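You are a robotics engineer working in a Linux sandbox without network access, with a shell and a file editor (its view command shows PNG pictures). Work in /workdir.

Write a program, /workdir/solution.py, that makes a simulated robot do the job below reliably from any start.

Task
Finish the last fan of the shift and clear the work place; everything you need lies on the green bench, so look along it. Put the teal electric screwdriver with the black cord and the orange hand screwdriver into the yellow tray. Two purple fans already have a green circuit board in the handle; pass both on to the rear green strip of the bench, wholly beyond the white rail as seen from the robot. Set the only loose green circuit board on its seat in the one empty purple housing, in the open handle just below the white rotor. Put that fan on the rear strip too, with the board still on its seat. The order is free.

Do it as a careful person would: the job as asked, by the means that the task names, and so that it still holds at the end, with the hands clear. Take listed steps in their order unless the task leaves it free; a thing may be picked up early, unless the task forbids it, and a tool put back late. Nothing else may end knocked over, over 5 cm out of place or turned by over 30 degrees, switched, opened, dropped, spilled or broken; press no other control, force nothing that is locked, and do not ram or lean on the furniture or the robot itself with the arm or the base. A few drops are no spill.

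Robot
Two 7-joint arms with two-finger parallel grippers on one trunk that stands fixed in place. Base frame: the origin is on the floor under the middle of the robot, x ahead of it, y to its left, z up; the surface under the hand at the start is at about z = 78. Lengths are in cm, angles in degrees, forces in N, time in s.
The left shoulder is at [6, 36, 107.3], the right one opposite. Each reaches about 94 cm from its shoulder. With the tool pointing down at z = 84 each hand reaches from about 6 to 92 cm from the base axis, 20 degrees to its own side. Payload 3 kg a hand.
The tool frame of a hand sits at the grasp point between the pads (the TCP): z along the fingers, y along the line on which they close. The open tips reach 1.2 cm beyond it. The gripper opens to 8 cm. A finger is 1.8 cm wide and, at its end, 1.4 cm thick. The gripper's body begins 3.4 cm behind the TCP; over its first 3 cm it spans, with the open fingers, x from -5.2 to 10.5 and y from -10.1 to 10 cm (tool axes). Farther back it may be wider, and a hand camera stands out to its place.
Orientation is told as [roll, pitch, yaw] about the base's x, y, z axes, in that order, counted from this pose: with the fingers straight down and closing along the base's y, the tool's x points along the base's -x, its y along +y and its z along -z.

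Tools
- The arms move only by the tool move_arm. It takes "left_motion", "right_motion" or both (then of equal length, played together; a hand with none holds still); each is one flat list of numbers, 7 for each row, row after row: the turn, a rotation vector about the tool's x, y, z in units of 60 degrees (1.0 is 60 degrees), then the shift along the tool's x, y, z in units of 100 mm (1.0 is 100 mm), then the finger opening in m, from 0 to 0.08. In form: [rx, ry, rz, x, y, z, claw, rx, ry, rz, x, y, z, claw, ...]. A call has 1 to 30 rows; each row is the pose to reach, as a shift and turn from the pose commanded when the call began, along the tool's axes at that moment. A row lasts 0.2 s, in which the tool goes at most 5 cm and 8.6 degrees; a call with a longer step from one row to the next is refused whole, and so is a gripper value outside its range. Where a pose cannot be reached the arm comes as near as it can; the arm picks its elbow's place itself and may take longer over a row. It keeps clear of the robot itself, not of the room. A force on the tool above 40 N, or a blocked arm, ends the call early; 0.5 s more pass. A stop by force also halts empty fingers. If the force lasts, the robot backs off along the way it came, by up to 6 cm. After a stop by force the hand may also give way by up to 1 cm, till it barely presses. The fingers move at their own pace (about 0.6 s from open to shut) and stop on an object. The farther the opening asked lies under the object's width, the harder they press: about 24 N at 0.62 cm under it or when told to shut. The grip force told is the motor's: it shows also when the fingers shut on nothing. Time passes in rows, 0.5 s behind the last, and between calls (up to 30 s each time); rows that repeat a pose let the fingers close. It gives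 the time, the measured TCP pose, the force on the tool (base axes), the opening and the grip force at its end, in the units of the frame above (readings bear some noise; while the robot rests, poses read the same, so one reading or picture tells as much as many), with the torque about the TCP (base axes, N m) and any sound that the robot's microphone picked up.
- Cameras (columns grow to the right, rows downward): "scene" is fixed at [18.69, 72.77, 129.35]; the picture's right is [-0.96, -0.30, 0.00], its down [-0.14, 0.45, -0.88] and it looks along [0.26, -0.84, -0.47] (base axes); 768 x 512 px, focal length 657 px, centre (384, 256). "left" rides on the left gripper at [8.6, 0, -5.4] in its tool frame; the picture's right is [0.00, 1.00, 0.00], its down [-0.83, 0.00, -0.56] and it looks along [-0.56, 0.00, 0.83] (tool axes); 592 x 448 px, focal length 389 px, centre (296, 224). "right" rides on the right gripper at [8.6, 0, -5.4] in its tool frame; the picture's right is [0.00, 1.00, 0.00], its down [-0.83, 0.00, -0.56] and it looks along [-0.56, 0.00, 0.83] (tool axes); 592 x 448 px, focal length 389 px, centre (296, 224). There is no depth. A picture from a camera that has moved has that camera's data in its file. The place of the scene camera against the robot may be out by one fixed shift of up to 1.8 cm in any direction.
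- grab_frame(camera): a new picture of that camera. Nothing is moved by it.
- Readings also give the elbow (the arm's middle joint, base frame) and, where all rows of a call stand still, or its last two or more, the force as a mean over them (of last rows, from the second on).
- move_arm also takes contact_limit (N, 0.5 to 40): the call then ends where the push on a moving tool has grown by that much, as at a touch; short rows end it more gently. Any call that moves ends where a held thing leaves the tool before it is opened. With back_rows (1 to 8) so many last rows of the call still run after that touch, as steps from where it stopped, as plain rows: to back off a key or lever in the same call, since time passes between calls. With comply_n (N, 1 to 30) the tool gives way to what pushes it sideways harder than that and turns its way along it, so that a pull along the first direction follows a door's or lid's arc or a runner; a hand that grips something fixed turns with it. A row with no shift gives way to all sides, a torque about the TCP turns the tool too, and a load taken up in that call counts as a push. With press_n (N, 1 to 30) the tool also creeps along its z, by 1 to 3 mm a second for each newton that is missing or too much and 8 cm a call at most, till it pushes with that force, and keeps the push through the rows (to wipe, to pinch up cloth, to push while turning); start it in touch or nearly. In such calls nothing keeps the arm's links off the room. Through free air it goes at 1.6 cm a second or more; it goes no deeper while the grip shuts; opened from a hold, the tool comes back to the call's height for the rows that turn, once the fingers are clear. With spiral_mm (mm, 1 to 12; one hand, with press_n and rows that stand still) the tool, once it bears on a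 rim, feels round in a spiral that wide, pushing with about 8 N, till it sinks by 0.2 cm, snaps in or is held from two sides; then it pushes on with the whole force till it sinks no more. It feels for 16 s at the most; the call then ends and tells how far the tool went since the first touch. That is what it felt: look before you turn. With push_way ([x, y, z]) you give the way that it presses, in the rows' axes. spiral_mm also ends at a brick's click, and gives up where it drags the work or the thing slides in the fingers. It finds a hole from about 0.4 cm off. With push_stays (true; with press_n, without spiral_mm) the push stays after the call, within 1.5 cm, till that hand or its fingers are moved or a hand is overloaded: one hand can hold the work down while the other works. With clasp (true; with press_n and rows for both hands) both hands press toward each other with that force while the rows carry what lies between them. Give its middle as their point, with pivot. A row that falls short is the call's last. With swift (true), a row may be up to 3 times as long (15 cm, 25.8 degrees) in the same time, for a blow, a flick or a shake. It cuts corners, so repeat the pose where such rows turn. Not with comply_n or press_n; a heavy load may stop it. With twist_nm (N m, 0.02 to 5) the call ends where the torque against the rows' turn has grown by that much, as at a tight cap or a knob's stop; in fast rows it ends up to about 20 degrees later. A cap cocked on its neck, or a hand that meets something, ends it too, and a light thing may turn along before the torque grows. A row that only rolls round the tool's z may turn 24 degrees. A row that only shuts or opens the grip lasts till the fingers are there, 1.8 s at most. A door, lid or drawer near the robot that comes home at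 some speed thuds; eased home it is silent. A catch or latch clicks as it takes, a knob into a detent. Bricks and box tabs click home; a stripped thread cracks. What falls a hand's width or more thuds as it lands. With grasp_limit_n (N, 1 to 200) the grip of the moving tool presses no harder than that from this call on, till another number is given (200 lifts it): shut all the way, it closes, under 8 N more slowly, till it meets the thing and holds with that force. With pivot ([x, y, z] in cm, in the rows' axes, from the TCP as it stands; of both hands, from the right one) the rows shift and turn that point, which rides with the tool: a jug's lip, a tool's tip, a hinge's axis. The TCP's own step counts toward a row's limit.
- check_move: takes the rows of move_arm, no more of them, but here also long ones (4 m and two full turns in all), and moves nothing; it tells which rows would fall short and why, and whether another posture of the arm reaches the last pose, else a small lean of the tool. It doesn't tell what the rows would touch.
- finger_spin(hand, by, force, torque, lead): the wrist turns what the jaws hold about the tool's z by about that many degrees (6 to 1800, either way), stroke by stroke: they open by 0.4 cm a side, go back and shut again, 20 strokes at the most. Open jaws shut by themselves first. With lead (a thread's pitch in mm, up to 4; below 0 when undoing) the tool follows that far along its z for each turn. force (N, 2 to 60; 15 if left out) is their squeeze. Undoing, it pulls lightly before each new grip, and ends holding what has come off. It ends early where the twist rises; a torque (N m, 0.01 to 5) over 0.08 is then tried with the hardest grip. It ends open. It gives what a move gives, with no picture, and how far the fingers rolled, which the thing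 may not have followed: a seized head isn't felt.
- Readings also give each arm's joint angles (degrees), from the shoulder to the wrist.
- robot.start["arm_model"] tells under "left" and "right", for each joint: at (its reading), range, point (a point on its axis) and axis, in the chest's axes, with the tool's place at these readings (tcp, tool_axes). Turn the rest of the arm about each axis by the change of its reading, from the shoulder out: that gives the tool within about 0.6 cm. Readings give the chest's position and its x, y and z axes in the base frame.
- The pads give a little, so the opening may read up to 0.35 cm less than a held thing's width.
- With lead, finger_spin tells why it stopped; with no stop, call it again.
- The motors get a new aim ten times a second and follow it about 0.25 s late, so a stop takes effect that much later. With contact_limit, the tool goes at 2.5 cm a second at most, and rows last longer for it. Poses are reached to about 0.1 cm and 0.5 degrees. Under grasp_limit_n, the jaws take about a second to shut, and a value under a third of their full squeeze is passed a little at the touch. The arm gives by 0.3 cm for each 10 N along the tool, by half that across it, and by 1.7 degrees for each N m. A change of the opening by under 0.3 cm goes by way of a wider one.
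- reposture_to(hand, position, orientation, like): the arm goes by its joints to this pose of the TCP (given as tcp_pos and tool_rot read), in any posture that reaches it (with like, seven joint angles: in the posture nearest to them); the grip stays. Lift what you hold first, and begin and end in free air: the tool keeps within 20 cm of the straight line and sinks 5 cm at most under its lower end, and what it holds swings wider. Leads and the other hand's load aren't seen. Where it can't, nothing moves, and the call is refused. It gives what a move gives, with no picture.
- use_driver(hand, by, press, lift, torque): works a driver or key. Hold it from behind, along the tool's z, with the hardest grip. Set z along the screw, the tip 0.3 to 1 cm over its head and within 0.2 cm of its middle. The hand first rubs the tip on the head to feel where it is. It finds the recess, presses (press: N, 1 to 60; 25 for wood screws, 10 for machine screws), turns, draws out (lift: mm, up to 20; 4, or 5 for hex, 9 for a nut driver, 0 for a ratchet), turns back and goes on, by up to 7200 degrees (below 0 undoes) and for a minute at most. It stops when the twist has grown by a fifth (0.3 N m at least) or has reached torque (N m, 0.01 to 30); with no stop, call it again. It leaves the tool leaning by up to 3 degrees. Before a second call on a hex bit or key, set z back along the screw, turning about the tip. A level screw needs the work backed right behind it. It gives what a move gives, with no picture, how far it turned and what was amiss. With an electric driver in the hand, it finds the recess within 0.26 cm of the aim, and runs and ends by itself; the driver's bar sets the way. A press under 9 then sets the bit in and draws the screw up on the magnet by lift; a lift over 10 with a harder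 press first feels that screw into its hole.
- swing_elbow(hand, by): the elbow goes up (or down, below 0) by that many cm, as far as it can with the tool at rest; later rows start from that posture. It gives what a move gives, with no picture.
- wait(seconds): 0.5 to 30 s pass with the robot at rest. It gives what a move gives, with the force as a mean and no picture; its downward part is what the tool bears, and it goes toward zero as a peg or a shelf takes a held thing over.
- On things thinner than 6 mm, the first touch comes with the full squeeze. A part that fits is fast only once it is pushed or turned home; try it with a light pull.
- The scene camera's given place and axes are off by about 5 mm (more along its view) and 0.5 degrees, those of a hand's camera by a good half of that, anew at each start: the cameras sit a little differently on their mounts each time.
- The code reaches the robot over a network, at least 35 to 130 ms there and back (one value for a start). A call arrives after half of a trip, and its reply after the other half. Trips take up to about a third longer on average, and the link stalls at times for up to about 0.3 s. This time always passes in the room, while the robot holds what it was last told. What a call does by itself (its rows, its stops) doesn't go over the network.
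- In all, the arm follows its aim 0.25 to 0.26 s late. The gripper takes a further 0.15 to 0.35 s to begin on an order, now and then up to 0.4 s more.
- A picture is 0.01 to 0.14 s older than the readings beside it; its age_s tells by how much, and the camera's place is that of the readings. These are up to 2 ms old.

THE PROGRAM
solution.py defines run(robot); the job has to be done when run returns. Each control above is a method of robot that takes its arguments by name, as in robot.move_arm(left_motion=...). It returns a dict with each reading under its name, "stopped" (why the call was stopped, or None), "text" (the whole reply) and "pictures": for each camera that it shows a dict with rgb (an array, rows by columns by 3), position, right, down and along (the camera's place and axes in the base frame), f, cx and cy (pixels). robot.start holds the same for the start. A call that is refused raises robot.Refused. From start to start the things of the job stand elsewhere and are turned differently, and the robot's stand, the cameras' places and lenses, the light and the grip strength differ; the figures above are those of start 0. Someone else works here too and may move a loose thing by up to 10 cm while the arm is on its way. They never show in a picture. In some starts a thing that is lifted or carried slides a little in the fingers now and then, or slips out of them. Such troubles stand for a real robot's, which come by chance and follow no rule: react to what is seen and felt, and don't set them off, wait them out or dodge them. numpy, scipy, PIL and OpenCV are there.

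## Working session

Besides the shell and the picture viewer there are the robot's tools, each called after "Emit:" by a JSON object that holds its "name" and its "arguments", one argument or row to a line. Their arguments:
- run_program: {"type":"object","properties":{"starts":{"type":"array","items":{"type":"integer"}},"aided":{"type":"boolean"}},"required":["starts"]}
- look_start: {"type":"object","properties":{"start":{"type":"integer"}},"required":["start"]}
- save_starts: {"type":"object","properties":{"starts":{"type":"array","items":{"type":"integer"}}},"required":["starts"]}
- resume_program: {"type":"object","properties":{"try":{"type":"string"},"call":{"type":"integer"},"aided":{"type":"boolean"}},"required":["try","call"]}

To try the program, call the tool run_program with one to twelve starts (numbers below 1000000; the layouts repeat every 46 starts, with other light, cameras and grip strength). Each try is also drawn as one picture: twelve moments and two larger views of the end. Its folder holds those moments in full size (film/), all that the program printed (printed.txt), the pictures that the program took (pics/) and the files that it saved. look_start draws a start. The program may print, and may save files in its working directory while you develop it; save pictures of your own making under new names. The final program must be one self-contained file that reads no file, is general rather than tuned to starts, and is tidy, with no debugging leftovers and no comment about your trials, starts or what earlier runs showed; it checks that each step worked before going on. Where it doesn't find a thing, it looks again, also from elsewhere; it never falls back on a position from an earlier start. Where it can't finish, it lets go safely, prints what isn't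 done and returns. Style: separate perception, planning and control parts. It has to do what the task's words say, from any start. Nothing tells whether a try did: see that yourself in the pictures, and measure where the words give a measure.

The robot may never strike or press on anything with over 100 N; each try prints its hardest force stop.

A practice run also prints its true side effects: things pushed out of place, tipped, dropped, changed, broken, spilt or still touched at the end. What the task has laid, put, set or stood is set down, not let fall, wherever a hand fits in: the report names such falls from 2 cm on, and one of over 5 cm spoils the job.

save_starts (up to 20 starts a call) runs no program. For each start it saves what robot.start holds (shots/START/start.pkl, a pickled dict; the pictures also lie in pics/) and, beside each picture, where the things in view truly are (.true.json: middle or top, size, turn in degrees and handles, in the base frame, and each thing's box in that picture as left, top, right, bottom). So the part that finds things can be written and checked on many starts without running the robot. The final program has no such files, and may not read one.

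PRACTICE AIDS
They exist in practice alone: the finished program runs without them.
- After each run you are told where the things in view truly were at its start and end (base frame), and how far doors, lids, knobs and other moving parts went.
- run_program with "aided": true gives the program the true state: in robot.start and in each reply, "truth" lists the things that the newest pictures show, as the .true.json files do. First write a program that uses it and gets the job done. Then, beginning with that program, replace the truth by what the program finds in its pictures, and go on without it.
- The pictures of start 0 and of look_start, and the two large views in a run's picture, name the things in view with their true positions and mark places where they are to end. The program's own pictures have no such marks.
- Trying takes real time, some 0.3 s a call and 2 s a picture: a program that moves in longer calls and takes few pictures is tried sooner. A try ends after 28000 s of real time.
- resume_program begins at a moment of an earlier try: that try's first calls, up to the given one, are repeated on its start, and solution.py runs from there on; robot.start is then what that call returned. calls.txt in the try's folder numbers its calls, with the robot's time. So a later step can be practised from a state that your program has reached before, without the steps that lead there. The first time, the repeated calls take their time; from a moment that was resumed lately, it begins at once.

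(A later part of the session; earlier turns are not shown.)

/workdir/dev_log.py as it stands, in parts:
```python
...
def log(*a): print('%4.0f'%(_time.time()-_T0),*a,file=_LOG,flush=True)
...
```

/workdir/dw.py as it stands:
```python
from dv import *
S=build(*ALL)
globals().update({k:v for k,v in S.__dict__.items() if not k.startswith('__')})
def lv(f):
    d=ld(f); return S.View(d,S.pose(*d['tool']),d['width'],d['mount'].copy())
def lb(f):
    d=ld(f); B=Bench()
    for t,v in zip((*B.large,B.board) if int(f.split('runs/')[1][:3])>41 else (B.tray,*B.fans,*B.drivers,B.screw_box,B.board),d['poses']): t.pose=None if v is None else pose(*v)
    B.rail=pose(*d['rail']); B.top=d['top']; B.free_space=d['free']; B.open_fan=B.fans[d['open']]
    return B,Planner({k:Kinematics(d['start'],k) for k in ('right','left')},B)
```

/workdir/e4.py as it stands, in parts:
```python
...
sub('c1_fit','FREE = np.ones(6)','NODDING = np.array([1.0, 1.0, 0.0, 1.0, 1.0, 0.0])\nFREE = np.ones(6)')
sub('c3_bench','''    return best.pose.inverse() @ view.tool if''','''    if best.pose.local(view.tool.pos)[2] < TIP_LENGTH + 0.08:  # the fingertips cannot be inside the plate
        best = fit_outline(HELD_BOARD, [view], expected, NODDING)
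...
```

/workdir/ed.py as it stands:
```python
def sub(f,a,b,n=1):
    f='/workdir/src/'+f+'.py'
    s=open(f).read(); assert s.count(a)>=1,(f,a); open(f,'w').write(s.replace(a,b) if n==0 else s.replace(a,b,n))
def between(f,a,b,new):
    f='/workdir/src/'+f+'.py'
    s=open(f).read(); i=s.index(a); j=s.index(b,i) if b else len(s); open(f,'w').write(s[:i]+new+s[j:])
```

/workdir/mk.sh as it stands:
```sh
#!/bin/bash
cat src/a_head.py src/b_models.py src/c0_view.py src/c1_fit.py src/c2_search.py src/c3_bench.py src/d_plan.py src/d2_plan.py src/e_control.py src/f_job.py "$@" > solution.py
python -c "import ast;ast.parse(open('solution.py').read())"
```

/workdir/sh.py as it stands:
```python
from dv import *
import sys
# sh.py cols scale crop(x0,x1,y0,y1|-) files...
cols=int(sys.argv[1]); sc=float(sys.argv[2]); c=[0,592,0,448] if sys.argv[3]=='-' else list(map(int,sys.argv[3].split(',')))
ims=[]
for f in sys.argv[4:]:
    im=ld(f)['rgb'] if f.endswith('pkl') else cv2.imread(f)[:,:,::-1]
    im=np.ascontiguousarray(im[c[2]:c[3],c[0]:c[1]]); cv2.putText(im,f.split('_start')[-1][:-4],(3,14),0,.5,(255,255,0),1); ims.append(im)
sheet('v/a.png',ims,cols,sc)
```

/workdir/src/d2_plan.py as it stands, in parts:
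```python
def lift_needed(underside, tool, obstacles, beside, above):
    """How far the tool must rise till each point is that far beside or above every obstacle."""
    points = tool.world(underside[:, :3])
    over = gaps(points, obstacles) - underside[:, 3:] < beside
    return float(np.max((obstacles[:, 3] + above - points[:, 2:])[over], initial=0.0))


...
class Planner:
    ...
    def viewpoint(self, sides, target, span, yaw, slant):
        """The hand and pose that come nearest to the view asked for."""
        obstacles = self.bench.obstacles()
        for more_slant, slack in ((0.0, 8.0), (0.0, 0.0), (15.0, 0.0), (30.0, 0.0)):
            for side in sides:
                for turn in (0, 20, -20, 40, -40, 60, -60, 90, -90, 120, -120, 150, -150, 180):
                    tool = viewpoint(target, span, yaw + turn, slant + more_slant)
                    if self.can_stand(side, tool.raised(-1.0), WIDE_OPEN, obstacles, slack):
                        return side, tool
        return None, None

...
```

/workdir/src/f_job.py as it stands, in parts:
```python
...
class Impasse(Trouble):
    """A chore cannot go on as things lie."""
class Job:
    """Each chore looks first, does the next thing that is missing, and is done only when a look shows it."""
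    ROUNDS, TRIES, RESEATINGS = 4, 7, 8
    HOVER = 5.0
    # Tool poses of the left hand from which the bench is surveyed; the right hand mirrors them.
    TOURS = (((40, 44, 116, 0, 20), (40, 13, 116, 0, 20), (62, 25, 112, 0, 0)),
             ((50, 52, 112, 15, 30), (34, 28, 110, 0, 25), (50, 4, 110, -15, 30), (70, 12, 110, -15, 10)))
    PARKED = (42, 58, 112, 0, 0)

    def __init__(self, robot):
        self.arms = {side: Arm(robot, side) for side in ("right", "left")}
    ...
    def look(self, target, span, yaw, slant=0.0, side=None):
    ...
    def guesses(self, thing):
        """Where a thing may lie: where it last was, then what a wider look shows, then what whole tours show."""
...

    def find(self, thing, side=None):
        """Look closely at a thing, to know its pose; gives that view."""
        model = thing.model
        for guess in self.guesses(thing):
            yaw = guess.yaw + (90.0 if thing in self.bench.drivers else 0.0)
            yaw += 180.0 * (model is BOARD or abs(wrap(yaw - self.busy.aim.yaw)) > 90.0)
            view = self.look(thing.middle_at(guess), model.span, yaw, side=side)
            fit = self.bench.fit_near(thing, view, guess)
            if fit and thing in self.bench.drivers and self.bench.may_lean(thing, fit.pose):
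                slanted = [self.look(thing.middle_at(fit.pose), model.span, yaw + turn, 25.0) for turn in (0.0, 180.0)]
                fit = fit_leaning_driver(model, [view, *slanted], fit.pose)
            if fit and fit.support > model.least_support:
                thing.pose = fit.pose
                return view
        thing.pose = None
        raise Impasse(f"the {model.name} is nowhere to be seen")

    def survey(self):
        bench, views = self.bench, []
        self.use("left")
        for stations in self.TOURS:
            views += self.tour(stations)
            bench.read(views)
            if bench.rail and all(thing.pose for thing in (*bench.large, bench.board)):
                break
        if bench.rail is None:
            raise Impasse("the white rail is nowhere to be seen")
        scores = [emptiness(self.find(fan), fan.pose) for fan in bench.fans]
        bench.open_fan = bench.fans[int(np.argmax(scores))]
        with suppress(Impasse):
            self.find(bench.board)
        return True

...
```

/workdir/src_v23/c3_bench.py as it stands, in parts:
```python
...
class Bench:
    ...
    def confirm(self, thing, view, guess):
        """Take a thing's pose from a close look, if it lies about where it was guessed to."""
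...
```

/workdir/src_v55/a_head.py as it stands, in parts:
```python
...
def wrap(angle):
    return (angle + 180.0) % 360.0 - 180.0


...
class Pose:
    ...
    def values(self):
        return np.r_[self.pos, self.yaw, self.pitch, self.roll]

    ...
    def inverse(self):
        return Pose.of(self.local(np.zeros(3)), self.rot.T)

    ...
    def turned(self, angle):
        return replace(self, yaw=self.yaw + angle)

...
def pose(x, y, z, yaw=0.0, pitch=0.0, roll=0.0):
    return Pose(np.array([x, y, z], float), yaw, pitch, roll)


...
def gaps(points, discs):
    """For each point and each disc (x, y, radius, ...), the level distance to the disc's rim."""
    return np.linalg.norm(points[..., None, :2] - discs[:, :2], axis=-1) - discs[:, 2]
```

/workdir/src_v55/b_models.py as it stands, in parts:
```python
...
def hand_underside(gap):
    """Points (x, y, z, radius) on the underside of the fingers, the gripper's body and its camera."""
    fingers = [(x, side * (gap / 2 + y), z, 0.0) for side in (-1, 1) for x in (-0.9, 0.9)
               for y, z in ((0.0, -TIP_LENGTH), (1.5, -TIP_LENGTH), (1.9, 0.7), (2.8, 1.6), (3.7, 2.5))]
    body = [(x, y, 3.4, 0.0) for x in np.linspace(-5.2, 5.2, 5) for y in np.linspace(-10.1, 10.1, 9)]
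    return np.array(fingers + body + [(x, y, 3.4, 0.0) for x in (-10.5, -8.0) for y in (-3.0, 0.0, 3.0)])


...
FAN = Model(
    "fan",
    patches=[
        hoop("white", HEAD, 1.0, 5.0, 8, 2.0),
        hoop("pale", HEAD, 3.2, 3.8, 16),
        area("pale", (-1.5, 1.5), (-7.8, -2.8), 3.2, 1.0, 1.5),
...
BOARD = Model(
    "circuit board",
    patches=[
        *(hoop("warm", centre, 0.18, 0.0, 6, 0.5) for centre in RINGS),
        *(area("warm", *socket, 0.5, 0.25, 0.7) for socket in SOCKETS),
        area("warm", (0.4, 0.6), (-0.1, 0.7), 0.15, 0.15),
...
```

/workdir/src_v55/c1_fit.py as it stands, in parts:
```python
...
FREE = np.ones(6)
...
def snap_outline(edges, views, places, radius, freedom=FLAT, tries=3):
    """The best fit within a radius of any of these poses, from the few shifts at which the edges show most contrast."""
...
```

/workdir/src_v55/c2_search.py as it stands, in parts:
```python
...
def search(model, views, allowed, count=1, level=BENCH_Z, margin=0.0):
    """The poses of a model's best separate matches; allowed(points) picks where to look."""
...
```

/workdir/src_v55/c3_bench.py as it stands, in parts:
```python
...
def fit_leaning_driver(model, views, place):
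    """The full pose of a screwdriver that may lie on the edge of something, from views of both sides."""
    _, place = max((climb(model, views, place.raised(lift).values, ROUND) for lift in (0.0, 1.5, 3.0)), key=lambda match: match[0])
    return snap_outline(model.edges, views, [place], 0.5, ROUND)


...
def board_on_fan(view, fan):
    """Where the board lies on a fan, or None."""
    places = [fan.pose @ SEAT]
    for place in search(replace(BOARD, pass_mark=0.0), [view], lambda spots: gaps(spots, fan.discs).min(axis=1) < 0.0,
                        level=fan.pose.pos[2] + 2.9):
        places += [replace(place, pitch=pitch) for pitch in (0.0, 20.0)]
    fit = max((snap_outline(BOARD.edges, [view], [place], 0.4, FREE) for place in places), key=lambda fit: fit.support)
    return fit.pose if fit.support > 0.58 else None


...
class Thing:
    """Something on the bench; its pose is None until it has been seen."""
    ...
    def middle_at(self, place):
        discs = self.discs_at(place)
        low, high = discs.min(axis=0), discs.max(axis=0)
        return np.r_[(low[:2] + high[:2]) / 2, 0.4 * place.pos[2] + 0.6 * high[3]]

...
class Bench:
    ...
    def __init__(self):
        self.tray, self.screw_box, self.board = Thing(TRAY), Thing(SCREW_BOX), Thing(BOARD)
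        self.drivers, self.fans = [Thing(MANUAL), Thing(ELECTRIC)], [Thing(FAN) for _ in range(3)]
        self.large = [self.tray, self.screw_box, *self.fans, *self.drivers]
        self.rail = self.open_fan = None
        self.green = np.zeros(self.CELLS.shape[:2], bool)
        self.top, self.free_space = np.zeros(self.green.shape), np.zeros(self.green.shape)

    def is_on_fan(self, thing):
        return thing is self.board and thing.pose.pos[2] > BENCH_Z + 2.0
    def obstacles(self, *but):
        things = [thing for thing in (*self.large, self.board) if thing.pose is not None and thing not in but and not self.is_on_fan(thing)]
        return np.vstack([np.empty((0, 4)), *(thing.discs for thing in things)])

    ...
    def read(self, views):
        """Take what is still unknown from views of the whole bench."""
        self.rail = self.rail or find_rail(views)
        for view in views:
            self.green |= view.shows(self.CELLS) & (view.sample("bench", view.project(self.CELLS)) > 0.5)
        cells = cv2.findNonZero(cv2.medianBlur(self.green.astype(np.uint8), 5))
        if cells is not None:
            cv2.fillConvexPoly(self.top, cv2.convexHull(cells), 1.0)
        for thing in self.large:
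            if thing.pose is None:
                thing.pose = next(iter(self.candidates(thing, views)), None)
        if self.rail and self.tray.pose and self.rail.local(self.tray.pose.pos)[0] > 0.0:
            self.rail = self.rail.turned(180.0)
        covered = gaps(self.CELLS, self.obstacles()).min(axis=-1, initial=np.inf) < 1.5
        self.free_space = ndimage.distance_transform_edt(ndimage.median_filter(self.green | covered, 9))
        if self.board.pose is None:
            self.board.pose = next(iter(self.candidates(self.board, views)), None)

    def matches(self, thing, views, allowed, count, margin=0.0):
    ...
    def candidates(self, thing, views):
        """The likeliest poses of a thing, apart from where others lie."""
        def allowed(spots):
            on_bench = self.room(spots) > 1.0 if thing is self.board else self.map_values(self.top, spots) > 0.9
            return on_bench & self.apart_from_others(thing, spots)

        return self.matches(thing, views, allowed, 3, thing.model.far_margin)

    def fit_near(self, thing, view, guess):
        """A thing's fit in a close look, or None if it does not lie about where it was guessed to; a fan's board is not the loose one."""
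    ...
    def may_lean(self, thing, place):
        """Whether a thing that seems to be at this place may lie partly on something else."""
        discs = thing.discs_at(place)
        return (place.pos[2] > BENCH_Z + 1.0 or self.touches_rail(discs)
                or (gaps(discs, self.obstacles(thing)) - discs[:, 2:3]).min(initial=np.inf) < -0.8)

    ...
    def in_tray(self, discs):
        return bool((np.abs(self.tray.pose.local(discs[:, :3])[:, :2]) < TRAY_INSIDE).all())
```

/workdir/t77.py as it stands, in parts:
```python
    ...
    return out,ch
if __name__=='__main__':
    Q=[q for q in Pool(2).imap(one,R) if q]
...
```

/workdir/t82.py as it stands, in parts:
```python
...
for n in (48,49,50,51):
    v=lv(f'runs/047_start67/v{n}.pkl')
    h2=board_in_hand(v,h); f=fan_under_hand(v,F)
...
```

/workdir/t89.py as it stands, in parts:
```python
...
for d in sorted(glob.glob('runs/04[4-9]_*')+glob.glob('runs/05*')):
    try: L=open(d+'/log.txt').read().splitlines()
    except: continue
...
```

```bash
cd /workdir; cat > t90.py <<'E'
from dw import *
import re,time,sys
def P(s): return pose(*map(float,re.split(r'[ |]',s)))
def cases(d,lo,hi):
    for l in open(d+'/log.txt'):
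        m=re.search(r'board_on_fan v(\d+) fan\(([^)]*)\) => (.*)',l)
        if m and lo<=int(m.group(1))<=hi: yield f'{d}/v{m.group(1)}.pkl',P(m.group(2)),m.group(3)
if __name__=='__main__':
  for f,p,r in list(cases('runs/055_start87',47,100))+list(cases('runs/055_start79',68,102)):
    v=lv(f); fan=Thing(FAN,p); out=[]
    for level in (2.9,3.4):
        pl=search(replace(BOARD,pass_mark=0.0),[v],lambda s:gaps(s,fan.discs).min(axis=1)<0.0,level=78+level)
        if not pl: out.append(None); continue
        q=p.inverse()@pl[0]
        fits=[snap_outline(BOARD.edges,[v],[replace(pl[0],pitch=pt)],0.4,FREE).support for pt in (0,20)]
        fits2=[snap_outline(BOARD.edges,[v],[replace(pl[0],pitch=pt).turned(t) for t in (-6,-3,0,3,6)],0.4,FREE).support for pt in (0,20)]
        out.append((np.round(q.values[:4],1).tolist(),np.round(fits,2).tolist(),np.round(fits2,2).tolist()))
    print(f[-16:],r[:6],out)
E
time python t90.py; sed -n 222,260p src/b_models.py; grep -n "^FAN = " -A22 src/b_models.py | grep -n outline
```

```text
_start87/v47.pkl None [([1.7, 1.1, 3.3, 107.5], [0.38, 0.38], [0.38, 0.4]), ([0.6, -0.0, 3.8, -164.1], [0.42, 0.35], [0.41, 0.38])]
_start87/v81.pkl None [([1.9, 0.4, 3.3, -120.9], [0.4, 0.42], [0.41, 0.46]), ([2.0, 0.5, 3.8, -116.7], [0.44, 0.4], [0.44, 0.45])]
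_start87/v82.pkl None [([1.8, -0.7, 3.3, -161.4], [0.45, 0.44], [0.45, 0.47]), ([1.9, 0.5, 3.8, -120.4], [0.36, 0.38], [0.33, 0.42])]
_start87/v83.pkl None [([2.0, 0.5, 3.3, -115.5], [0.38, 0.4], [0.41, 0.43]), ([1.9, 0.4, 3.8, -122.9], [0.36, 0.37], [0.41, 0.42])]
_start87/v84.pkl None [([1.9, 0.4, 3.3, -119.1], [0.4, 0.38], [0.42, 0.39]), ([1.2, 0.6, 3.8, 17.9], [0.99, 0.99], [0.99, 0.99])]
_start87/v91.pkl None [([1.9, 0.5, 3.3, -109.2], [0.4, 0.41], [0.41, 0.47]), ([1.8, 0.5, 3.8, -114.9], [0.44, 0.47], [0.45, 0.42])]
_start87/v92.pkl None [([1.9, 0.5, 3.3, -122.4], [0.42, 0.39], [0.4, 0.42]), ([1.1, 0.6, 3.8, 17.9], [0.97, 0.97], [0.97, 0.97])]
_start87/v93.pkl None [([2.0, 0.5, 3.3, -115.4], [0.38, 0.42], [0.41, 0.42]), ([1.8, 0.5, 3.8, -122.9], [0.38, 0.39], [0.41, 0.45])]
_start87/v94.pkl (58.22 [([1.1, 0.8, 3.3, 17.4], [0.99, 0.99], [0.99, 0.99]), ([1.8, 0.5, 3.8, -122.5], [0.4, 0.4], [0.4, 0.45])]
_start87/v97.pkl None [([1.9, 1.2, 3.3, 101.8], [0.35, 0.36], [0.41, 0.41]), ([1.6, -0.7, 3.8, -162.2], [0.43, 0.45], [0.49, 0.46])]
_start87/v98.pkl None [([1.8, -0.6, 3.3, -161.3], [0.4, 0.42], [0.45, 0.44]), ([1.7, -0.7, 3.8, -163.4], [0.45, 0.38], [0.42, 0.39])]
_start87/v99.pkl None [([2.0, 0.4, 3.3, -114.1], [0.34, 0.42], [0.37, 0.45]), ([1.9, 0.4, 3.8, -122.4], [0.4, 0.36], [0.35, 0.41])]
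start87/v100.pkl None [([1.9, 0.4, 3.3, -122.4], [0.39, 0.39], [0.39, 0.39]), ([1.7, -0.7, 3.8, -168.4], [0.4, 0.42], [0.4, 0.42])]
_start79/v68.pkl None [([-0.4, 0.7, 3.3, 107.4], [0.33, 0.34], [0.33, 0.38]), ([-0.3, 0.7, 3.8, 108.6], [0.36, 0.33], [0.34, 0.37])]
_start79/v99.pkl (52.70 [([1.6, 0.9, 3.3, 39.1], [0.94, 0.81], [0.94, 0.81]), ([1.6, 0.8, 3.8, 39.1], [0.94, 0.94], [0.94, 0.94])]
start79/v102.pkl (52.69 [([1.7, 0.9, 3.3, 36.6], [0.92, 0.92], [0.92, 0.67]), ([1.6, 0.8, 3.8, 39.1], [0.92, 0.92], [0.92, 0.92])]
BOARD = Model(
    "circuit board",
    patches=[
        *(hoop("warm", centre, 0.18, 0.0, 6, 0.5) for centre in RINGS),
        *(area("warm", *socket, 0.5, 0.25, 0.7) for socket in SOCKETS),
        area("warm", (0.4, 0.6), (-0.1, 0.7), 0.15, 0.15),
        area("pale", (1.15, 1.85), (0.3, 0.9), 0.27, 0.25),
        *(area("dim", *chip, 0.1, 0.2, 0.4) for chip in CHIPS),
        area("cool", (-0.8, 0.1), (-0.75, 0.7), 0.0, 0.3, 0.7), area("cool", (0.9, 1.5), (-0.35, 0.0), 0.0, 0.2, 0.3),
        area("busy", (-1.4, 1.4), (-1.2, 1.2), 0.0, 0.5, 0.7),
        hoop("bare", (0.15, 0.0), 2.9, -0.2, 20, 2.0),
    ],
    edges=[
        *(edge for centre in RINGS for edge in ring("light", centre, 0.24, 0.0) + ring("light", centre, 0.11, 0.0, -1)),
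        *box("ungreen", *CHIPS[0], 0.05, sides="EW"), *box("ungreen", *CHIPS[1], 0.14), *box("ungreen", *CHIPS[2], 0.09),
        *(edge for socket in SOCKETS for edge in box("light", *socket, 0.525)),
        *box("ungreen", *USB, 0.27),
        *box("warmth", *COIL, 0.15),
    ],
    anchor=hoop("trim", (0.5, 0.3), 0.0, 0.15, 1),
    grain=0.25,
    outline=[(0.15, 0.0, 2.2, 1.0)],
    span=16.0,
    pass_mark=0.67,
    least_support=0.55,
    grips=(SOCKET_GRIPS + either_way(pose(0, 0, 0, pitch=-12.0) @ pose(0.17, 0.45, 0.9, 90.0), 4.8, 3.5, 8.0),),
    levels=(0.0, RAIL_TOP),
    rest=pose(0, 0, 0.44, pitch=12.0),
    carry_height=1.2,
)
# What the hand's own camera sees of a held board, looking over the USB socket at a slant.
HELD_BOARD = [edge for layer, xs, ys, z, inside, sides in (
    ("ungreen", (1.05, 1.9), (0.156, 1.065), 0.15, 1, "SN"), ("ungreen", (0.89, 1.9), (0.3, 0.9), 0.27, 1, "W"),
    ("ungreen", (1.0, 1.535), (-1.3, -0.6), 0.0, 1, "E"), ("ungreen", (1.05, 1.55), (-1.355, -0.575), 0.525, 1, "SN"),
    ("light", (0.966, 1.55), (-1.3, -0.6), 0.525, 1, "W"), ("warmth", (0.196, 0.68), (-0.158, 0.785), 0.15, 1, "SNW"),
    ("ungreen", (-0.25, 0.055), (0.29, 0.614), 0.14, 1, "SN"), ("ungreen", (-0.66, -0.175), (-1.24, -0.887), 0.09, 1, "SN"),
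    ("light", (-1.51, -0.991), (-0.95, -0.25), 0.525, 1, "E"), ("light", (-1.511, -1.071), (-0.95, -0.25), 0.525, -1, "EW"),
) for edge in box(layer, xs, ys, z, inside, sides, 0.08)] + ring("warmth", RINGS[0], 0.256, 0.0, 1, 20)
# Lines on the board that the motor's lead crosses when the board is under it, and when it is past the small socket too.
16:202-    outline=[(*HEAD, 3.9, 5.4), *((x, y, 1.4, 4.2) for x in (-1.0, 1.0) for y in (-7.4, -5.6, -3.8, -2.0, -0.2))],
real	0m33.928s
user	0m33.198s
sys	0m0.692s
```

```bash
cd /workdir; cat > t91.py <<'E'
from t90 import *
import glob
M=replace(BOARD,patches=BOARD.patches[:-1],pass_mark=0.0)
C=list(cases('runs/055_start87',47,260))+list(cases('runs/055_start79',68,300))+list(cases('runs/047_start67',0,300))
C=C[::2]
print(len(C))
for f,p,r in C:
    v=lv(f); fan=Thing(FAN,p); out=[]
    for level in (2.9,3.4):
        pl=search(M,[v],lambda s:gaps(s,fan.discs).min(axis=1)<0.5,level=78+level)
        if not pl: out.append(None); continue
        fits=[snap_outline(BOARD.edges,[v],[replace(pl[0],pitch=pt)],0.4,FREE).support for pt in (0,20)]
        out.append(np.round(fits,2).tolist())
    print(f[-16:],r[:6],out)
E
time python t91.py
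```

```text
50
_start87/v47.pkl None [[0.99, 0.99], [0.99, 0.99]]
_start87/v82.pkl None [[0.97, 0.97], [0.97, 0.97]]
_start87/v84.pkl None [[0.99, 0.99], [0.99, 0.99]]
_start87/v92.pkl None [[0.97, 0.97], [0.97, 0.97]]
_start87/v94.pkl (58.22 [[0.99, 0.99], [0.99, 0.99]]
_start87/v98.pkl None [[0.97, 0.97], [0.97, 0.97]]
start87/v100.pkl None [[0.99, 0.95], [0.99, 0.99]]
start87/v112.pkl None [[0.99, 0.98], [0.99, 0.98]]
start87/v114.pkl (58.21 [[0.99, 0.99], [0.99, 0.99]]
start87/v118.pkl None [[0.99, 0.98], [0.99, 0.98]]
start87/v120.pkl None [[0.98, 0.95], [0.98, 0.98]]
start87/v146.pkl None [[0.99, 0.98], [0.99, 0.98]]
start87/v148.pkl None [[0.98, 0.96], [0.98, 0.98]]
start87/v157.pkl None [[0.97, 0.97], [0.97, 0.97]]
start87/v159.pkl (58.23 [[0.99, 0.99], [0.99, 0.99]]
start87/v163.pkl None [[0.98, 0.98], [0.98, 0.98]]
start87/v165.pkl None [[0.99, 0.93], [0.99, 0.99]]
start87/v178.pkl None [[0.96, 0.96], [0.96, 0.96]]
start87/v180.pkl (58.22 [[0.99, 0.99], [0.99, 0.99]]
start87/v184.pkl None [[0.99, 0.91], [0.99, 0.99]]
start87/v189.pkl (58.39 [[0.98, 0.98], [0.98, 0.98]]
start87/v250.pkl (53.71 [[0.95, 0.95], [0.95, 0.95]]
_start79/v68.pkl None [[0.9, 0.9], [0.36, 0.33]]
start79/v102.pkl (52.69 [[0.92, 0.92], [0.92, 0.92]]
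start79/v110.pkl None [[0.33, 0.31], [0.35, 0.34]]
start79/v112.pkl None [[0.27, 0.27], [0.26, 0.23]]
start79/v137.pkl None [[0.45, 0.36], [0.35, 0.4]]
start79/v141.pkl None [[0.33, 0.33], [0.32, 0.27]]
start79/v143.pkl None [[0.34, 0.37], [0.32, 0.33]]
start79/v148.pkl None [[0.34, 0.33], [0.34, 0.3]]
start79/v150.pkl None [[0.29, 0.25], [0.27, 0.26]]
start79/v155.pkl None [[0.33, 0.34], [0.31, 0.32]]
start79/v157.pkl None [[0.36, 0.31], [0.34, 0.32]]
start79/v162.pkl (52.91 [[0.8, 0.58], [0.8, 0.58]]
start79/v166.pkl None [[0.36, 0.35], [0.31, 0.35]]
start79/v168.pkl (52.89 [[0.86, 0.57], [0.86, 0.69]]
start79/v182.pkl (52.87 [[0.79, 0.58], [0.79, 0.58]]
start79/v189.pkl None [[0.37, 0.35], [0.38, 0.36]]
start79/v191.pkl None [[0.32, 0.38], [0.34, 0.33]]
start79/v196.pkl None [[0.32, 0.31], [0.34, 0.32]]
start79/v198.pkl (49.77 [[0.74, 0.51], [0.74, 0.53]]
start79/v203.pkl None [[0.4, 0.34], [0.23, 0.27]]
start79/v205.pkl (49.82 [[0.82, 0.54], [0.82, 0.53]]
start79/v210.pkl None [[0.35, 0.36], [0.4, 0.4]]
start79/v212.pkl (49.80 [[0.86, 0.6], [0.86, 0.56]]
start79/v217.pkl None [[0.36, 0.34], [0.35, 0.35]]
start79/v219.pkl (49.80 [[0.87, 0.55], [0.87, 0.65]]
_start67/v37.pkl (42.55 [[0.95, 0.95], [0.95, 0.95]]
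_start67/v54.pkl (42.17 [[0.66, 0.65], [0.59, 0.64]]
_start67/v62.pkl (42.16 [[0.51, 0.61], [0.62, 0.63]]
real	0m53.436s
user	0m51.385s
sys	0m1.317s
```

```bash
cd /workdir; cat > /tmp/e.py <<'E'
import sys; sys.path.insert(0,'/workdir')
from ed import *
sub('b_models','''# What the hand's own camera sees of a held board''','''BOARD_ON_FAN = replace(BOARD, patches=[patch for patch in BOARD.patches if patch.layer != "bare"], pass_mark=0.0)
# What the hand's own camera sees of a held board''')
sub('c3_bench','''    for place in search(replace(BOARD, pass_mark=0.0), [view], lambda spots: gaps(spots, fan.discs).min(axis=1) < 0.0,
                        level=fan.pose.pos[2] + 2.9):''','''    for place in search(BOARD_ON_FAN, [view], lambda spots: gaps(spots, fan.discs).min(axis=1) < 0.5, level=fan.pose.pos[2] + 2.9):''')
sub('c3_bench','''        self.top, self.free_space = np.zeros(self.green.shape), np.zeros(self.green.shape)
''','''        self.top, self.free_space = np.zeros(self.green.shape), np.zeros(self.green.shape)
        self.fixtures = np.empty((0, 4))
''')
sub('c3_bench','''        if self.board.pose is None:
            self.board.pose = next(iter(self.candidates(self.board, views)), None)
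''','''        self.fixtures = self.unknown_things()
        if self.board.pose is None:
            self.board.pose = next(iter(self.candidates(self.board, views)), None)

    def unknown_things(self):
        """Tall discs over the large patches of the bench that are neither bare nor near a known thing."""
        cells = self.CELLS[::3, ::3][ndimage.binary_opening((self.top > 0.0) & (self.free_space == 0.0), np.ones((5, 5)))[::3, ::3]]
        cells = cells[gaps(cells, self.obstacles()).min(axis=1, initial=np.inf) > 5.0]
        return np.array([(x, y, 2.0, z + 18.0) for x, y, z in cells
                         if not (self.tray.pose and self.in_tray(np.array([[x, y, z]])))]).reshape(-1, 4)
''')
sub('d2_plan','''        obstacles = self.bench.obstacles()
        for more_slant''','''        obstacles = np.vstack([self.bench.obstacles(), self.bench.fixtures])
        for more_slant''')
between('f_job','    def find(self, thing, side=None):','    def survey(self):','''    def confirm(self, thing, guess, side):
        """Look closely at where a thing may lie; if it does, take its pose and give that view."""
        model = thing.model
        yaw = guess.yaw + (90.0 if thing in self.bench.drivers else 0.0)
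        yaw += 180.0 * (model is BOARD or abs(wrap(yaw - self.busy.aim.yaw)) > 90.0)
        view = self.look(thing.middle_at(guess), model.span, yaw, side=side)
        fit = self.bench.fit_near(thing, view, guess)
        if fit and thing in self.bench.drivers and self.bench.may_lean(thing, fit.pose):
            slanted = [self.look(thing.middle_at(fit.pose), model.span, yaw + turn, 25.0) for turn in (0.0, 180.0)]
            fit = fit_leaning_driver(model, [view, *slanted], fit.pose)
        if not fit or fit.support <= model.least_support:
            return None
        thing.pose = fit.pose
        return view

    def find(self, thing, side=None):
        """Get to know a thing's pose; gives the close view of it."""
        for guess in self.guesses(thing):
            with suppress(Impasse):
                if view := self.confirm(thing, guess, side):
                    return view
        thing.pose = None
        raise Impasse(f"the {thing.model.name} is nowhere to be seen")

''')
E
python /tmp/e.py; sed -n '/def confirm/,/def survey/p' src/f_job.py | tail -8; cat ed.py; sed -n '60,200p' dev_log.py | cut -c1-200
```

```text
        for guess in self.guesses(thing):
            with suppress(Impasse):
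                if view := self.confirm(thing, guess, side):
                    return view
        thing.pose = None
        raise Impasse(f"the {thing.model.name} is nowhere to be seen")

    def survey(self):
def sub(f,a,b,n=1):
    f='/workdir/src/'+f+'.py'
    s=open(f).read(); assert s.count(a)>=1,(f,a); open(f,'w').write(s.replace(a,b) if n==0 else s.replace(a,b,n))
def between(f,a,b,new):
    f='/workdir/src/'+f+'.py'
    s=open(f).read(); i=s.index(a); j=s.index(b,i) if b else len(s); open(f,'w').write(s[:i]+new+s[j:])
Bench.fit_near=_confirm
_uw=Arm.unwind
def _unwind(arm,g):
    log('   unwind',arm.side,fmt(g),arm.joints.round().astype(int).tolist())
    try: _uw(arm,g)
    except Trouble as e: log('   unwind failed',str(e)[:200]); raise
Arm.unwind=_unwind
_rec=Job.recover
def _recover(job,t):
    log('   TROUBLE',type(t).__name__,str(t)[:140],fmt(job.busy.tool),job.busy.joints.round().astype(int).tolist()); _rec(job,t)
Job.recover=_recover
_seated=is_seated
def is_seated(b,**k):
    r=_seated(b,**k); log('   seated',r,fmt(SEAT.inverse()@b)); return r
_sg=Job.sight
def _sight(job):
    f0=job.bench.open_fan.pose
    r=_sg(job); log('   sight v%d'%_N[0],'corner',fmt(r[1]@pose(1.61,-1.42,-0.1)),'hold',fmt(job.hold),'fan',fmt(f0.inverse()@job.bench.open_fan.pose),'F %.1f'%job.busy.force); return r
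Job.sight=_sight
_br=Job.bring
def _bring(job,th,t):
    b=job.bench; _pk.dump(dict(poses=[None if t.pose is None else t.pose.values for t in (*b.large,b.board)],rail=b.rail.values,top=b.top,free=b.free_space,open=b.fans.index(b.open_fan),start={k:v for
    return _br(job,th,t)
Job.bring=_bring
for _n in ('pursue','bring','seat_board'): _trace(Job,_n,True)
for _n in ('emptiness','lead_crosses','fit_leaning_driver','fit_leaning_fan','board_on_fan','fit_tilted_board','mount_from_fan'): _trace(None,_n)
_run=run
def run(robot):
    try: _run(robot)
    except Exception: log(_tb.format_exc()); raise
    log('end')
_ord=Arm.order
def _order(arm,control,**k):
    s=_ord(arm,control,**k)
    if s or arm.force>8: log('   STOP',arm.side,fmt(arm.tool),'F %.0f'%arm.force,s[:110])
    return s
Arm.order=_order
```

```bash
cd /workdir; R=runs/055_start87; awk '$1>=1500' $R/log.txt | grep -v "board_on_fan\|confirm" | cut -c1-150 | awk 'NR<=8 || /seated|seat_board|TROUBLE/'; python sh.py 4 1.3 120,470,90,390 $R/v{193,194,198,199,202,206,214,250}.pkl
```

```text
1504    fit_tilted_board [v194 v195 v196] (58.74 6.35 82.02|74.5 16.4 2.8) => fit0.96(58.75 6.32 82.02|74.6 17.3 3.0)
1504    seated False (1.10 0.52 0.88|8.9 17.3 3.0)
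1504 > seat_board  left False
1507    still v197 0.91 (-0.04 0.01 -0.01|-0.2 -0.0 0.1)
1519    carry n 4 z 85.9..85.9 mid [58.0, 4.0, 86.0] w 0.91
1528    sight v198 corner (0.19 -2.04 5.37|-1.2 32.6 6.7) hold (-1.42 -0.62 1.41|-179.0 8.3 -0.6) fan (0.04 -0.01 0.08|0.3 -0.0 0.0) F 1.5
1533    sight v199 corner (0.14 -1.98 3.79|-0.4 28.8 9.2) hold (-1.36 -0.59 1.51|-178.8 6.9 0.7) fan (-0.01 -0.01 -0.00|0.1 -0.0 0.0) F 0.4
1549    sight v200 corner (0.56 -2.22 3.01|-6.1 19.8 7.7) hold (-1.36 -0.60 1.52|-178.9 6.6 0.5) fan (0.75 0.02 0.02|6.1 -0.0 0.0) F 0.7
1728    seated False (-0.06 0.11 0.57|-5.6 -3.5 5.9)
1961    seated False (-0.11 0.07 0.40|-1.9 0.3 -1.0)
2006    seated False (0.07 -0.08 0.49|1.3 2.8 0.4)
2037    seated False (0.06 -0.08 0.49|1.4 2.7 0.6)
2037 > seat_board  right False
2404    seated False (-0.17 0.03 0.40|-3.4 2.3 -1.0)
2467    seated False (0.01 0.01 0.30|-1.0 2.3 -2.7)
2513    seated False (-0.13 0.14 0.30|-2.8 0.7 0.7)
2536    seated False (-0.05 -0.02 0.35|0.0 3.2 -2.5)
2536 > seat_board  right False
2854    seated True (-0.14 -0.00 0.10|-0.4 2.1 0.2)
2854    seated True (-0.14 -0.00 0.10|-0.4 2.1 0.2)
2854    seated True (-0.14 -0.00 0.10|-0.4 2.1 0.2)
2874    seated False (-0.06 -0.03 0.26|0.7 1.5 2.1)
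2874 > seat_board  right False
3107    seated True (-0.03 0.05 0.17|-0.2 1.8 0.5)
3107    seated True (-0.03 0.05 0.17|-0.2 1.8 0.5)
3107    seated True (-0.03 0.05 0.17|-0.2 1.8 0.5)
3127    seated False (-0.02 -0.02 0.25|1.1 1.1 3.8)
3127 > seat_board  right False
3323    seated True (-0.10 0.03 0.16|-0.3 1.0 0.2)
3323    seated True (-0.10 0.03 0.16|-0.3 1.0 0.2)
3323    seated True (-0.10 0.03 0.16|-0.3 1.0 0.2)
3348    seated False (0.05 -0.05 0.25|-0.1 0.2 1.6)
3365    seated False (0.05 -0.05 0.24|-0.2 -0.0 1.6)
3365 > seat_board  left False
3547    seated True (-0.16 0.05 0.11|-1.3 -0.2 -0.9)
3547    seated True (-0.16 0.05 0.11|-1.3 -0.2 -0.9)
3547    seated True (-0.16 0.05 0.11|-1.3 -0.2 -0.9)
```

View /workdir/v/a.png

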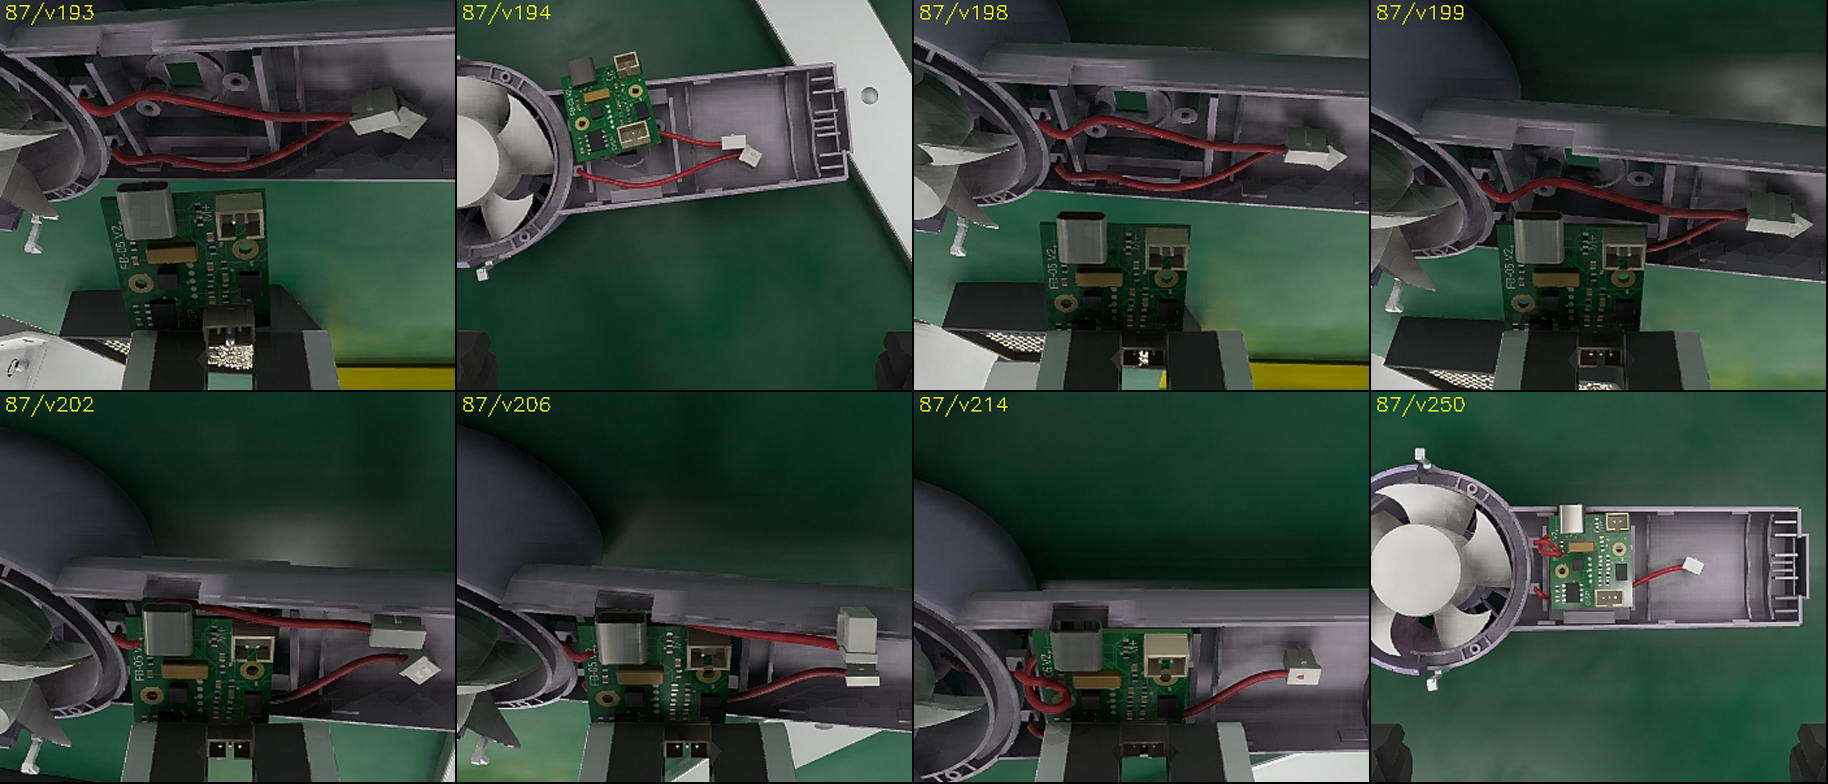

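```bash
cd /workdir; python - <<'E'
from ed import *
sub('f_job','ROUNDS, TRIES, RESEATINGS = 4, 7, 8','ROUNDS, TRIES, RESEATINGS = 4, 7, 5')
E
./mk.sh dev_log.py; python - <<'E'
from dw import *
import glob,os
for d in sorted(glob.glob('runs/05[125]*'))[::2]+['runs/055_start87','runs/055_start163']:
    f=sorted(glob.glob(d+'/b*.pkl'),key=lambda s:int(os.path.basename(s)[1:-4]))[0]
    B,P=lb(f); u=B.unknown_things()
    print(d,len(u),'right y max',u[u[:,1]<0][:,1].max(initial=-99),'left y min',u[u[:,1]>0][:,1].min(initial=99),'tray',B.tray.pose.pos[:2].round())
B,P=lb('runs/055_start87/b11.pkl'); B.fixtures=B.unknown_things()
for t in (pose(55,-64.1,90.1,-97,18.6,7.4),pose(60,-70.8,92.7,-131.7,33,5.6)): print(lift_needed(hand_underside(8),t,B.fixtures,.3,.3))
E
for d in runs/*_start{25,71,117,163,209,255}; do [ -d $d ] && echo $d $(tail -1 $d/printed.txt | cut -c1-100); done
```

```text
runs/051_start140 154 right y max -63.0 left y min 63.0 tray [ 54. -42.]
runs/051_start149 79 right y max -54.0 left y min 63.0 tray [ 44. -23.]
runs/051_start156 149 right y max -60.0 left y min 51.0 tray [ 55. -34.]
runs/051_start165 154 right y max -60.0 left y min 51.0 tray [ 56. -34.]
runs/051_start67 120 right y max -57.0 left y min 63.0 tray [ 55. -33.]
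runs/052_start231 121 right y max -63.0 left y min 63.0 tray [ 50. -39.]
runs/052_start236 121 right y max -63.0 left y min 63.0 tray [ 50. -39.]
runs/052_start242 116 right y max -60.0 left y min 63.0 tray [ 45. -37.]
runs/052_start247 166 right y max -51.0 left y min 51.0 tray [ 56. -40.]
runs/052_start253 141 right y max -57.0 left y min 51.0 tray [ 56. -34.]
runs/052_start256 124 right y max -63.0 left y min 63.0 tray [ 51. -40.]
runs/055_start163 94 right y max -63.0 left y min 63.0 tray [65. 44.]
runs/055_start35 121 right y max -63.0 left y min 63.0 tray [74. 35.]
runs/055_start79 151 right y max -51.0 left y min 63.0 tray [ 58. -37.]
runs/055_start82 83 right y max -57.0 left y min 63.0 tray [ 48. -34.]
runs/055_start87 120 right y max -63.0 left y min 63.0 tray [ 52. -44.]
runs/055_start87 120 right y max -63.0 left y min 63.0 tray [ 52. -44.]
runs/055_start163 94 right y max -63.0 left y min 63.0 tray [65. 44.]
7.126639308219069
4.7644170221955875
runs/040_start25 Not done: survey of the bench, and with it the whole job
runs/041_start25
runs/042_start25 All done.
runs/042_start71 All done.
runs/043_start117 All done.
runs/055_start163 Not done: electric screwdriver into the traytail: cannot open 'runs/041_start25/printed.txt' for reading: No such file or directory
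```

```bash
cd /workdir; for d in runs/042_start25 runs/042_start71 runs/043_start117; do echo $d; grep -A4 "bring  \(electric\|fan(8\)" $d/log.txt | grep -v "confirm\|still\|^--" | cut -c1-190; done; grep -n "^ELECTRIC = " -A32 src/b_models.py | tail -18 | cut -c1-170; grep -n "def either_way" -A16 src/b_models.py; grep -n "def underside" -B1 -A8 src/b_models.py; grep -n "grips=" -A3 src/b_models.py | head -8 | cut -c1-190
```

```text
runs/042_start25
 211 > bring  fan(88.07 2.94 78.00|81.9 0.0 0.0) left g(0.00 4.80 3.30|-124.0 -14.0 0.0) -> (67.07 -3.06 78.00|156.9 -0.0 0.0)
 247    carry n 20 z 83.5..83.5 mid [74.0, -2.0, 84.0] w 6.91
 282    release at (65.24 -7.39 81.29|32.7 -14.0 0.1) w 6.94 F 0.6
1001 > bring  electric screwdriver(90.18 25.97 78.00|-83.0 0.0 0.0) left g(-0.75 -0.23 2.59|0.0 -0.0 18.0) -> (72.18 -4.03 78.00|-83.0 -0.0 0.0)
1049    carry n 20 z 82.8..84.2 mid [80.0, 11.0, 84.0] w 5.22
1129    STOP left (72.07 -3.18 81.56|-82.5 -0.1 18.2) F 4 stopped in row 1 (left hand): the force on the tool changed by as much as was asked; the commanded pose now li
1129    release at (72.07 -3.18 81.56|-82.5 -0.1 18.2) w 5.23 F 3.7
1148 > bring  electric screwdriver(72.69 -3.59 78.00|-82.1 0.0 0.0) left g(-0.75 0.00 1.90|0.0 -0.0 0.0) -> (66.72 46.74 78.30|-65.1 -0.0 0.0)
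1171    carry n 43 z 82.1..84.5 mid [51.0, 20.0, 82.0] w 5.69
1257    STOP left (66.73 47.35 81.51|-65.4 0.2 0.1) F 3 stopped in row 2 (left hand): the force on the tool changed by as much as was asked; the commanded pose now li
1257    release at (66.73 47.35 81.51|-65.4 0.2 0.1) w 5.69 F 3.3
1307 > bring  electric screwdriver(67.66 46.81 78.58|-68.4 -0.8 0.0) left g(7.30 -0.45 1.90|0.0 -0.0 0.0) -> (40.66 43.81 78.00|-68.4 -0.0 0.0)
1337    carry n 16 z 82.1..84.5 mid [56.0, 38.0, 84.0] w 3.59
1358    STOP left (58.89 38.52 84.82|-70.0 0.0 0.9) F 3 stopped in row 7 (left hand): the force on the tool changed by as much as was asked; the commanded pose now li
1358  ! bring Touched stopped in row 7 (left hand): the force on the tool changed by as much as was asked; the commanded pose now lies on the row's line, as far along as th
1410 > bring  electric screwdriver(67.84 47.21 78.99|-70.6 -8.1 0.0) left g(-0.75 0.00 1.90|180.0 -0.0 0.0) -> (65.25 49.08 78.30|-62.8 -0.0 0.0)
1432    carry n 4 z 84.5..84.5 mid [66.0, 49.0, 84.0] w 5.01
1453    STOP left (64.95 49.72 81.38|117.4 0.5 -0.3) F 3 stopped in row 2 (left hand): the force on the tool changed by as much as was asked; the commanded pose now li
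1453    release at (64.95 49.72 81.38|117.4 0.5 -0.3) w 4.99 F 3.0
runs/042_start71
 221 > bring  fan(88.18 2.90 78.00|81.9 0.0 0.0) left g(0.00 4.80 3.30|-116.0 -14.0 0.0) -> (67.18 -3.10 78.00|156.9 -0.0 0.0)
 260    carry n 20 z 83.5..83.5 mid [74.0, -2.0, 84.0] w 6.91
 294    release at (65.16 -7.42 81.28|40.8 -14.0 0.2) w 6.91 F 2.5
1042 > bring  electric screwdriver(90.19 25.90 78.00|-82.7 0.0 0.0) left g(-0.75 -0.23 2.59|0.0 -0.0 18.0) -> (66.19 1.90 78.00|-82.7 -0.0 0.0)
1084    carry n 19 z 84.2..84.2 mid [78.0, 15.0, 84.0] w 5.21
1140    release at (65.69 2.73 80.73|-83.0 -0.3 18.1) w 5.21 F 3.0
1155 > bring  electric screwdriver(66.13 2.04 78.00|-82.7 0.0 0.0) left g(-0.75 0.00 1.90|0.0 -0.0 0.0) -> (66.80 46.59 78.30|-64.5 -0.0 0.0)
1177    carry n 41 z 82.1..84.5 mid [47.0, 25.0, 82.0] w 5.02
1259    STOP left (66.39 47.25 80.86|-64.8 0.2 -0.1) F 4 stopped in row 2 (left hand): the force on the tool changed by as much as was asked; the commanded pose now li
1259    release at (66.39 47.25 80.86|-64.8 0.2 -0.1) w 5.02 F 3.8
runs/043_start117
 386 > bring  fan(88.18 3.04 78.00|82.0 0.0 0.0) left g(0.00 4.80 3.30|-116.0 -14.0 0.0) -> (67.18 0.04 78.00|7.0 -0.0 0.0)
 431    carry n 20 z 83.5..83.5 mid [75.0, 4.0, 84.0] w 6.92
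 471    release at (66.34 4.88 81.37|-108.6 -14.3 0.1) w 6.96 F 0.7
1460 > bring  electric screwdriver(90.33 25.97 78.00|-82.6 0.0 0.0) left g(-0.55 -0.23 2.59|0.0 -0.0 18.0) -> (72.33 -4.03 78.00|-82.6 -0.0 0.0)
1489    carry n 20 z 82.8..84.2 mid [81.0, 11.0, 84.0] w 5.23
1544    STOP left (72.14 -3.31 81.25|-82.4 -0.2 17.6) F 4 stopped in row 1 (left hand): the force on the tool changed by as much as was asked; the commanded pose now li
1544    release at (72.14 -3.31 81.25|-82.4 -0.2 17.6) w 5.23 F 4.1
1557 > bring  electric screwdriver(72.60 -3.62 78.00|-82.1 0.0 0.0) left g(-0.55 0.00 1.90|0.0 -0.0 0.0) -> (66.58 46.73 78.30|-64.9 -0.0 0.0)
1576    carry n 43 z 82.1..84.5 mid [51.0, 20.0, 82.0] w 4.99
1655    STOP left (66.33 47.12 80.22|-65.2 -0.2 0.1) F 2 stopped in row 2 (left hand): the force on the tool changed by as much as was asked; the commanded pose now li
1655    release at (66.33 47.12 80.22|-65.2 -0.2 0.1) w 4.99 F 1.9
282-    anchor=hoop("teal", (5.0, -0.45), 0.0, 3.0, 1),
283-    grain=1.0,
284-    outline=[(-12.0, -0.4, 0.8, 2.5), (-10.8, 2.0, 0.8, 3.2), (-9.3, 0.7, 1.8, 2.8), (-7.0, 0.3, 2.2, 3.6),
285-             (7.0, -0.45, 2.0, 3.7), (10.0, -0.45, 1.7, 3.4),
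286-             *((x, 0.0, radius, top) for x in (-4.0, -1.5, 1.0, 4.0) for radius, top in ((3.0, 2.9), (2.1, 3.8))),
287-             (13.0, -0.45, 1.1, 2.5), (15.0, -0.45, 0.9, 2.2), (16.4, -0.45, 0.6, 2.2)],
288-    span=26.0,
289-    pass_mark=0.62,
290-    grips=(either_way(pose(-0.55, 0.0, 1.9), 7.0, 5.05),
291-           snug([pose(-0.55, 0.0, z, pitch=pitch) for z in (1.9, 2.5) for pitch in (0.0, 12.0, -12.0)], 5.05),
292-           snug([pose(7.3, -0.45, z) for z in (1.9, 2.5)], 3.6) + snug([pose(-4.9, 0.0, z) for z in (1.9, 2.5)], 5.05),
293-           rolled(-0.55, 0.0, 1.9, 5.05)),
294-)
295-MANUAL = Model(
296-    "hand screwdriver",
297-    patches=[
298-        area("orange", (-10.4, -9.2), (-1.2, 1.2), 2.2, 0.5), area("orange", (-2.3, -0.3), (-1.0, 1.0), 2.2, 0.5, 2.0),
299-        area("drab", (-8.6, -3.0), (-1.1, 1.1), 2.4, 0.7, 2.0), area("plain", (1.0, 8.0), (-0.1, 0.1), 1.4, 0.7, 0.5),
71:def either_way(place, *details):
72-    """A grip, and the same one with the camera on the other side."""
73-    return [Grip(place @ pose(0, 0, 0, turn), *details) for turn in (180.0, 0.0)]
74-
75-
76-def snug(places, width):
77-    """Grips for tight places."""
78-    return [grip for place in places for grip in either_way(place, width + RELEASE, width)]
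79-
80-
81-def rolled(x, y, height, width):
82-    """Grips round a lying thing's axis that lean to the side, for the edge of an arm's reach; the lower finger just clears the bench."""
83-    places = [pose(x, y, height, roll=side * roll) for roll in (10.0, 14.0, 18.0, 22.0) for side in (-1, 1)]
84-    corners = [(0.0, side * ((width + RELEASE) / 2 + 1.4), -TIP_LENGTH) for side in (-1, 1)]
85-    return snug([place.backed((0.1 - place.world(corners)[:, 2].min()) / place.rot[2, 2]) for place in places], width)
86-
87-
105-    @cached_property
106:    def underside(self):
107-        """Points (x, y, z, radius) under it: the middle of each disc of its outline, and that disc's rim."""
108-        bottom = -self.rest.pos[2]
109-        rims = np.vstack([circle_points(disc[:2], disc[2], bottom, 8) for disc in self.outline])
110-        return np.vstack([[(x, y, bottom, radius) for x, y, radius, _ in self.outline], np.pad(rims, ((0, 0), (0, 1)))])
111-
112-
113-# The rail's frame has y along it, and x from the work place across to the rear strip.
114-RAIL_HALF_WIDTH, RAIL_TOP = 2.0, 0.8
207:    grips=(either_way(pose(0.0, -4.6, 3.0, 90.0), 6.2, 4.2),
208-           snug([pose(0.0, y, 3.0, 90.0) for y in (-4.6, -6.3)], 4.2),
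209-           snug([pose(*HEAD, 3.0, yaw) for yaw in PAST_TABS], 7.1),
210-           *(snug([pose(*HEAD, 3.3, yaw, lean) for yaw in PAST_TABS], 7.1) + snug([pose(0.0, -4.6, 3.1, 90.0, -lean)], 4.2)
--
247:    grips=(SOCKET_GRIPS + either_way(pose(0, 0, 0, pitch=-12.0) @ pose(0.17, 0.45, 0.9, 90.0), 4.8, 3.5, 8.0),),
248-    levels=(0.0, RAIL_TOP),
249-    rest=pose(0, 0, 0.44, pitch=12.0),
```

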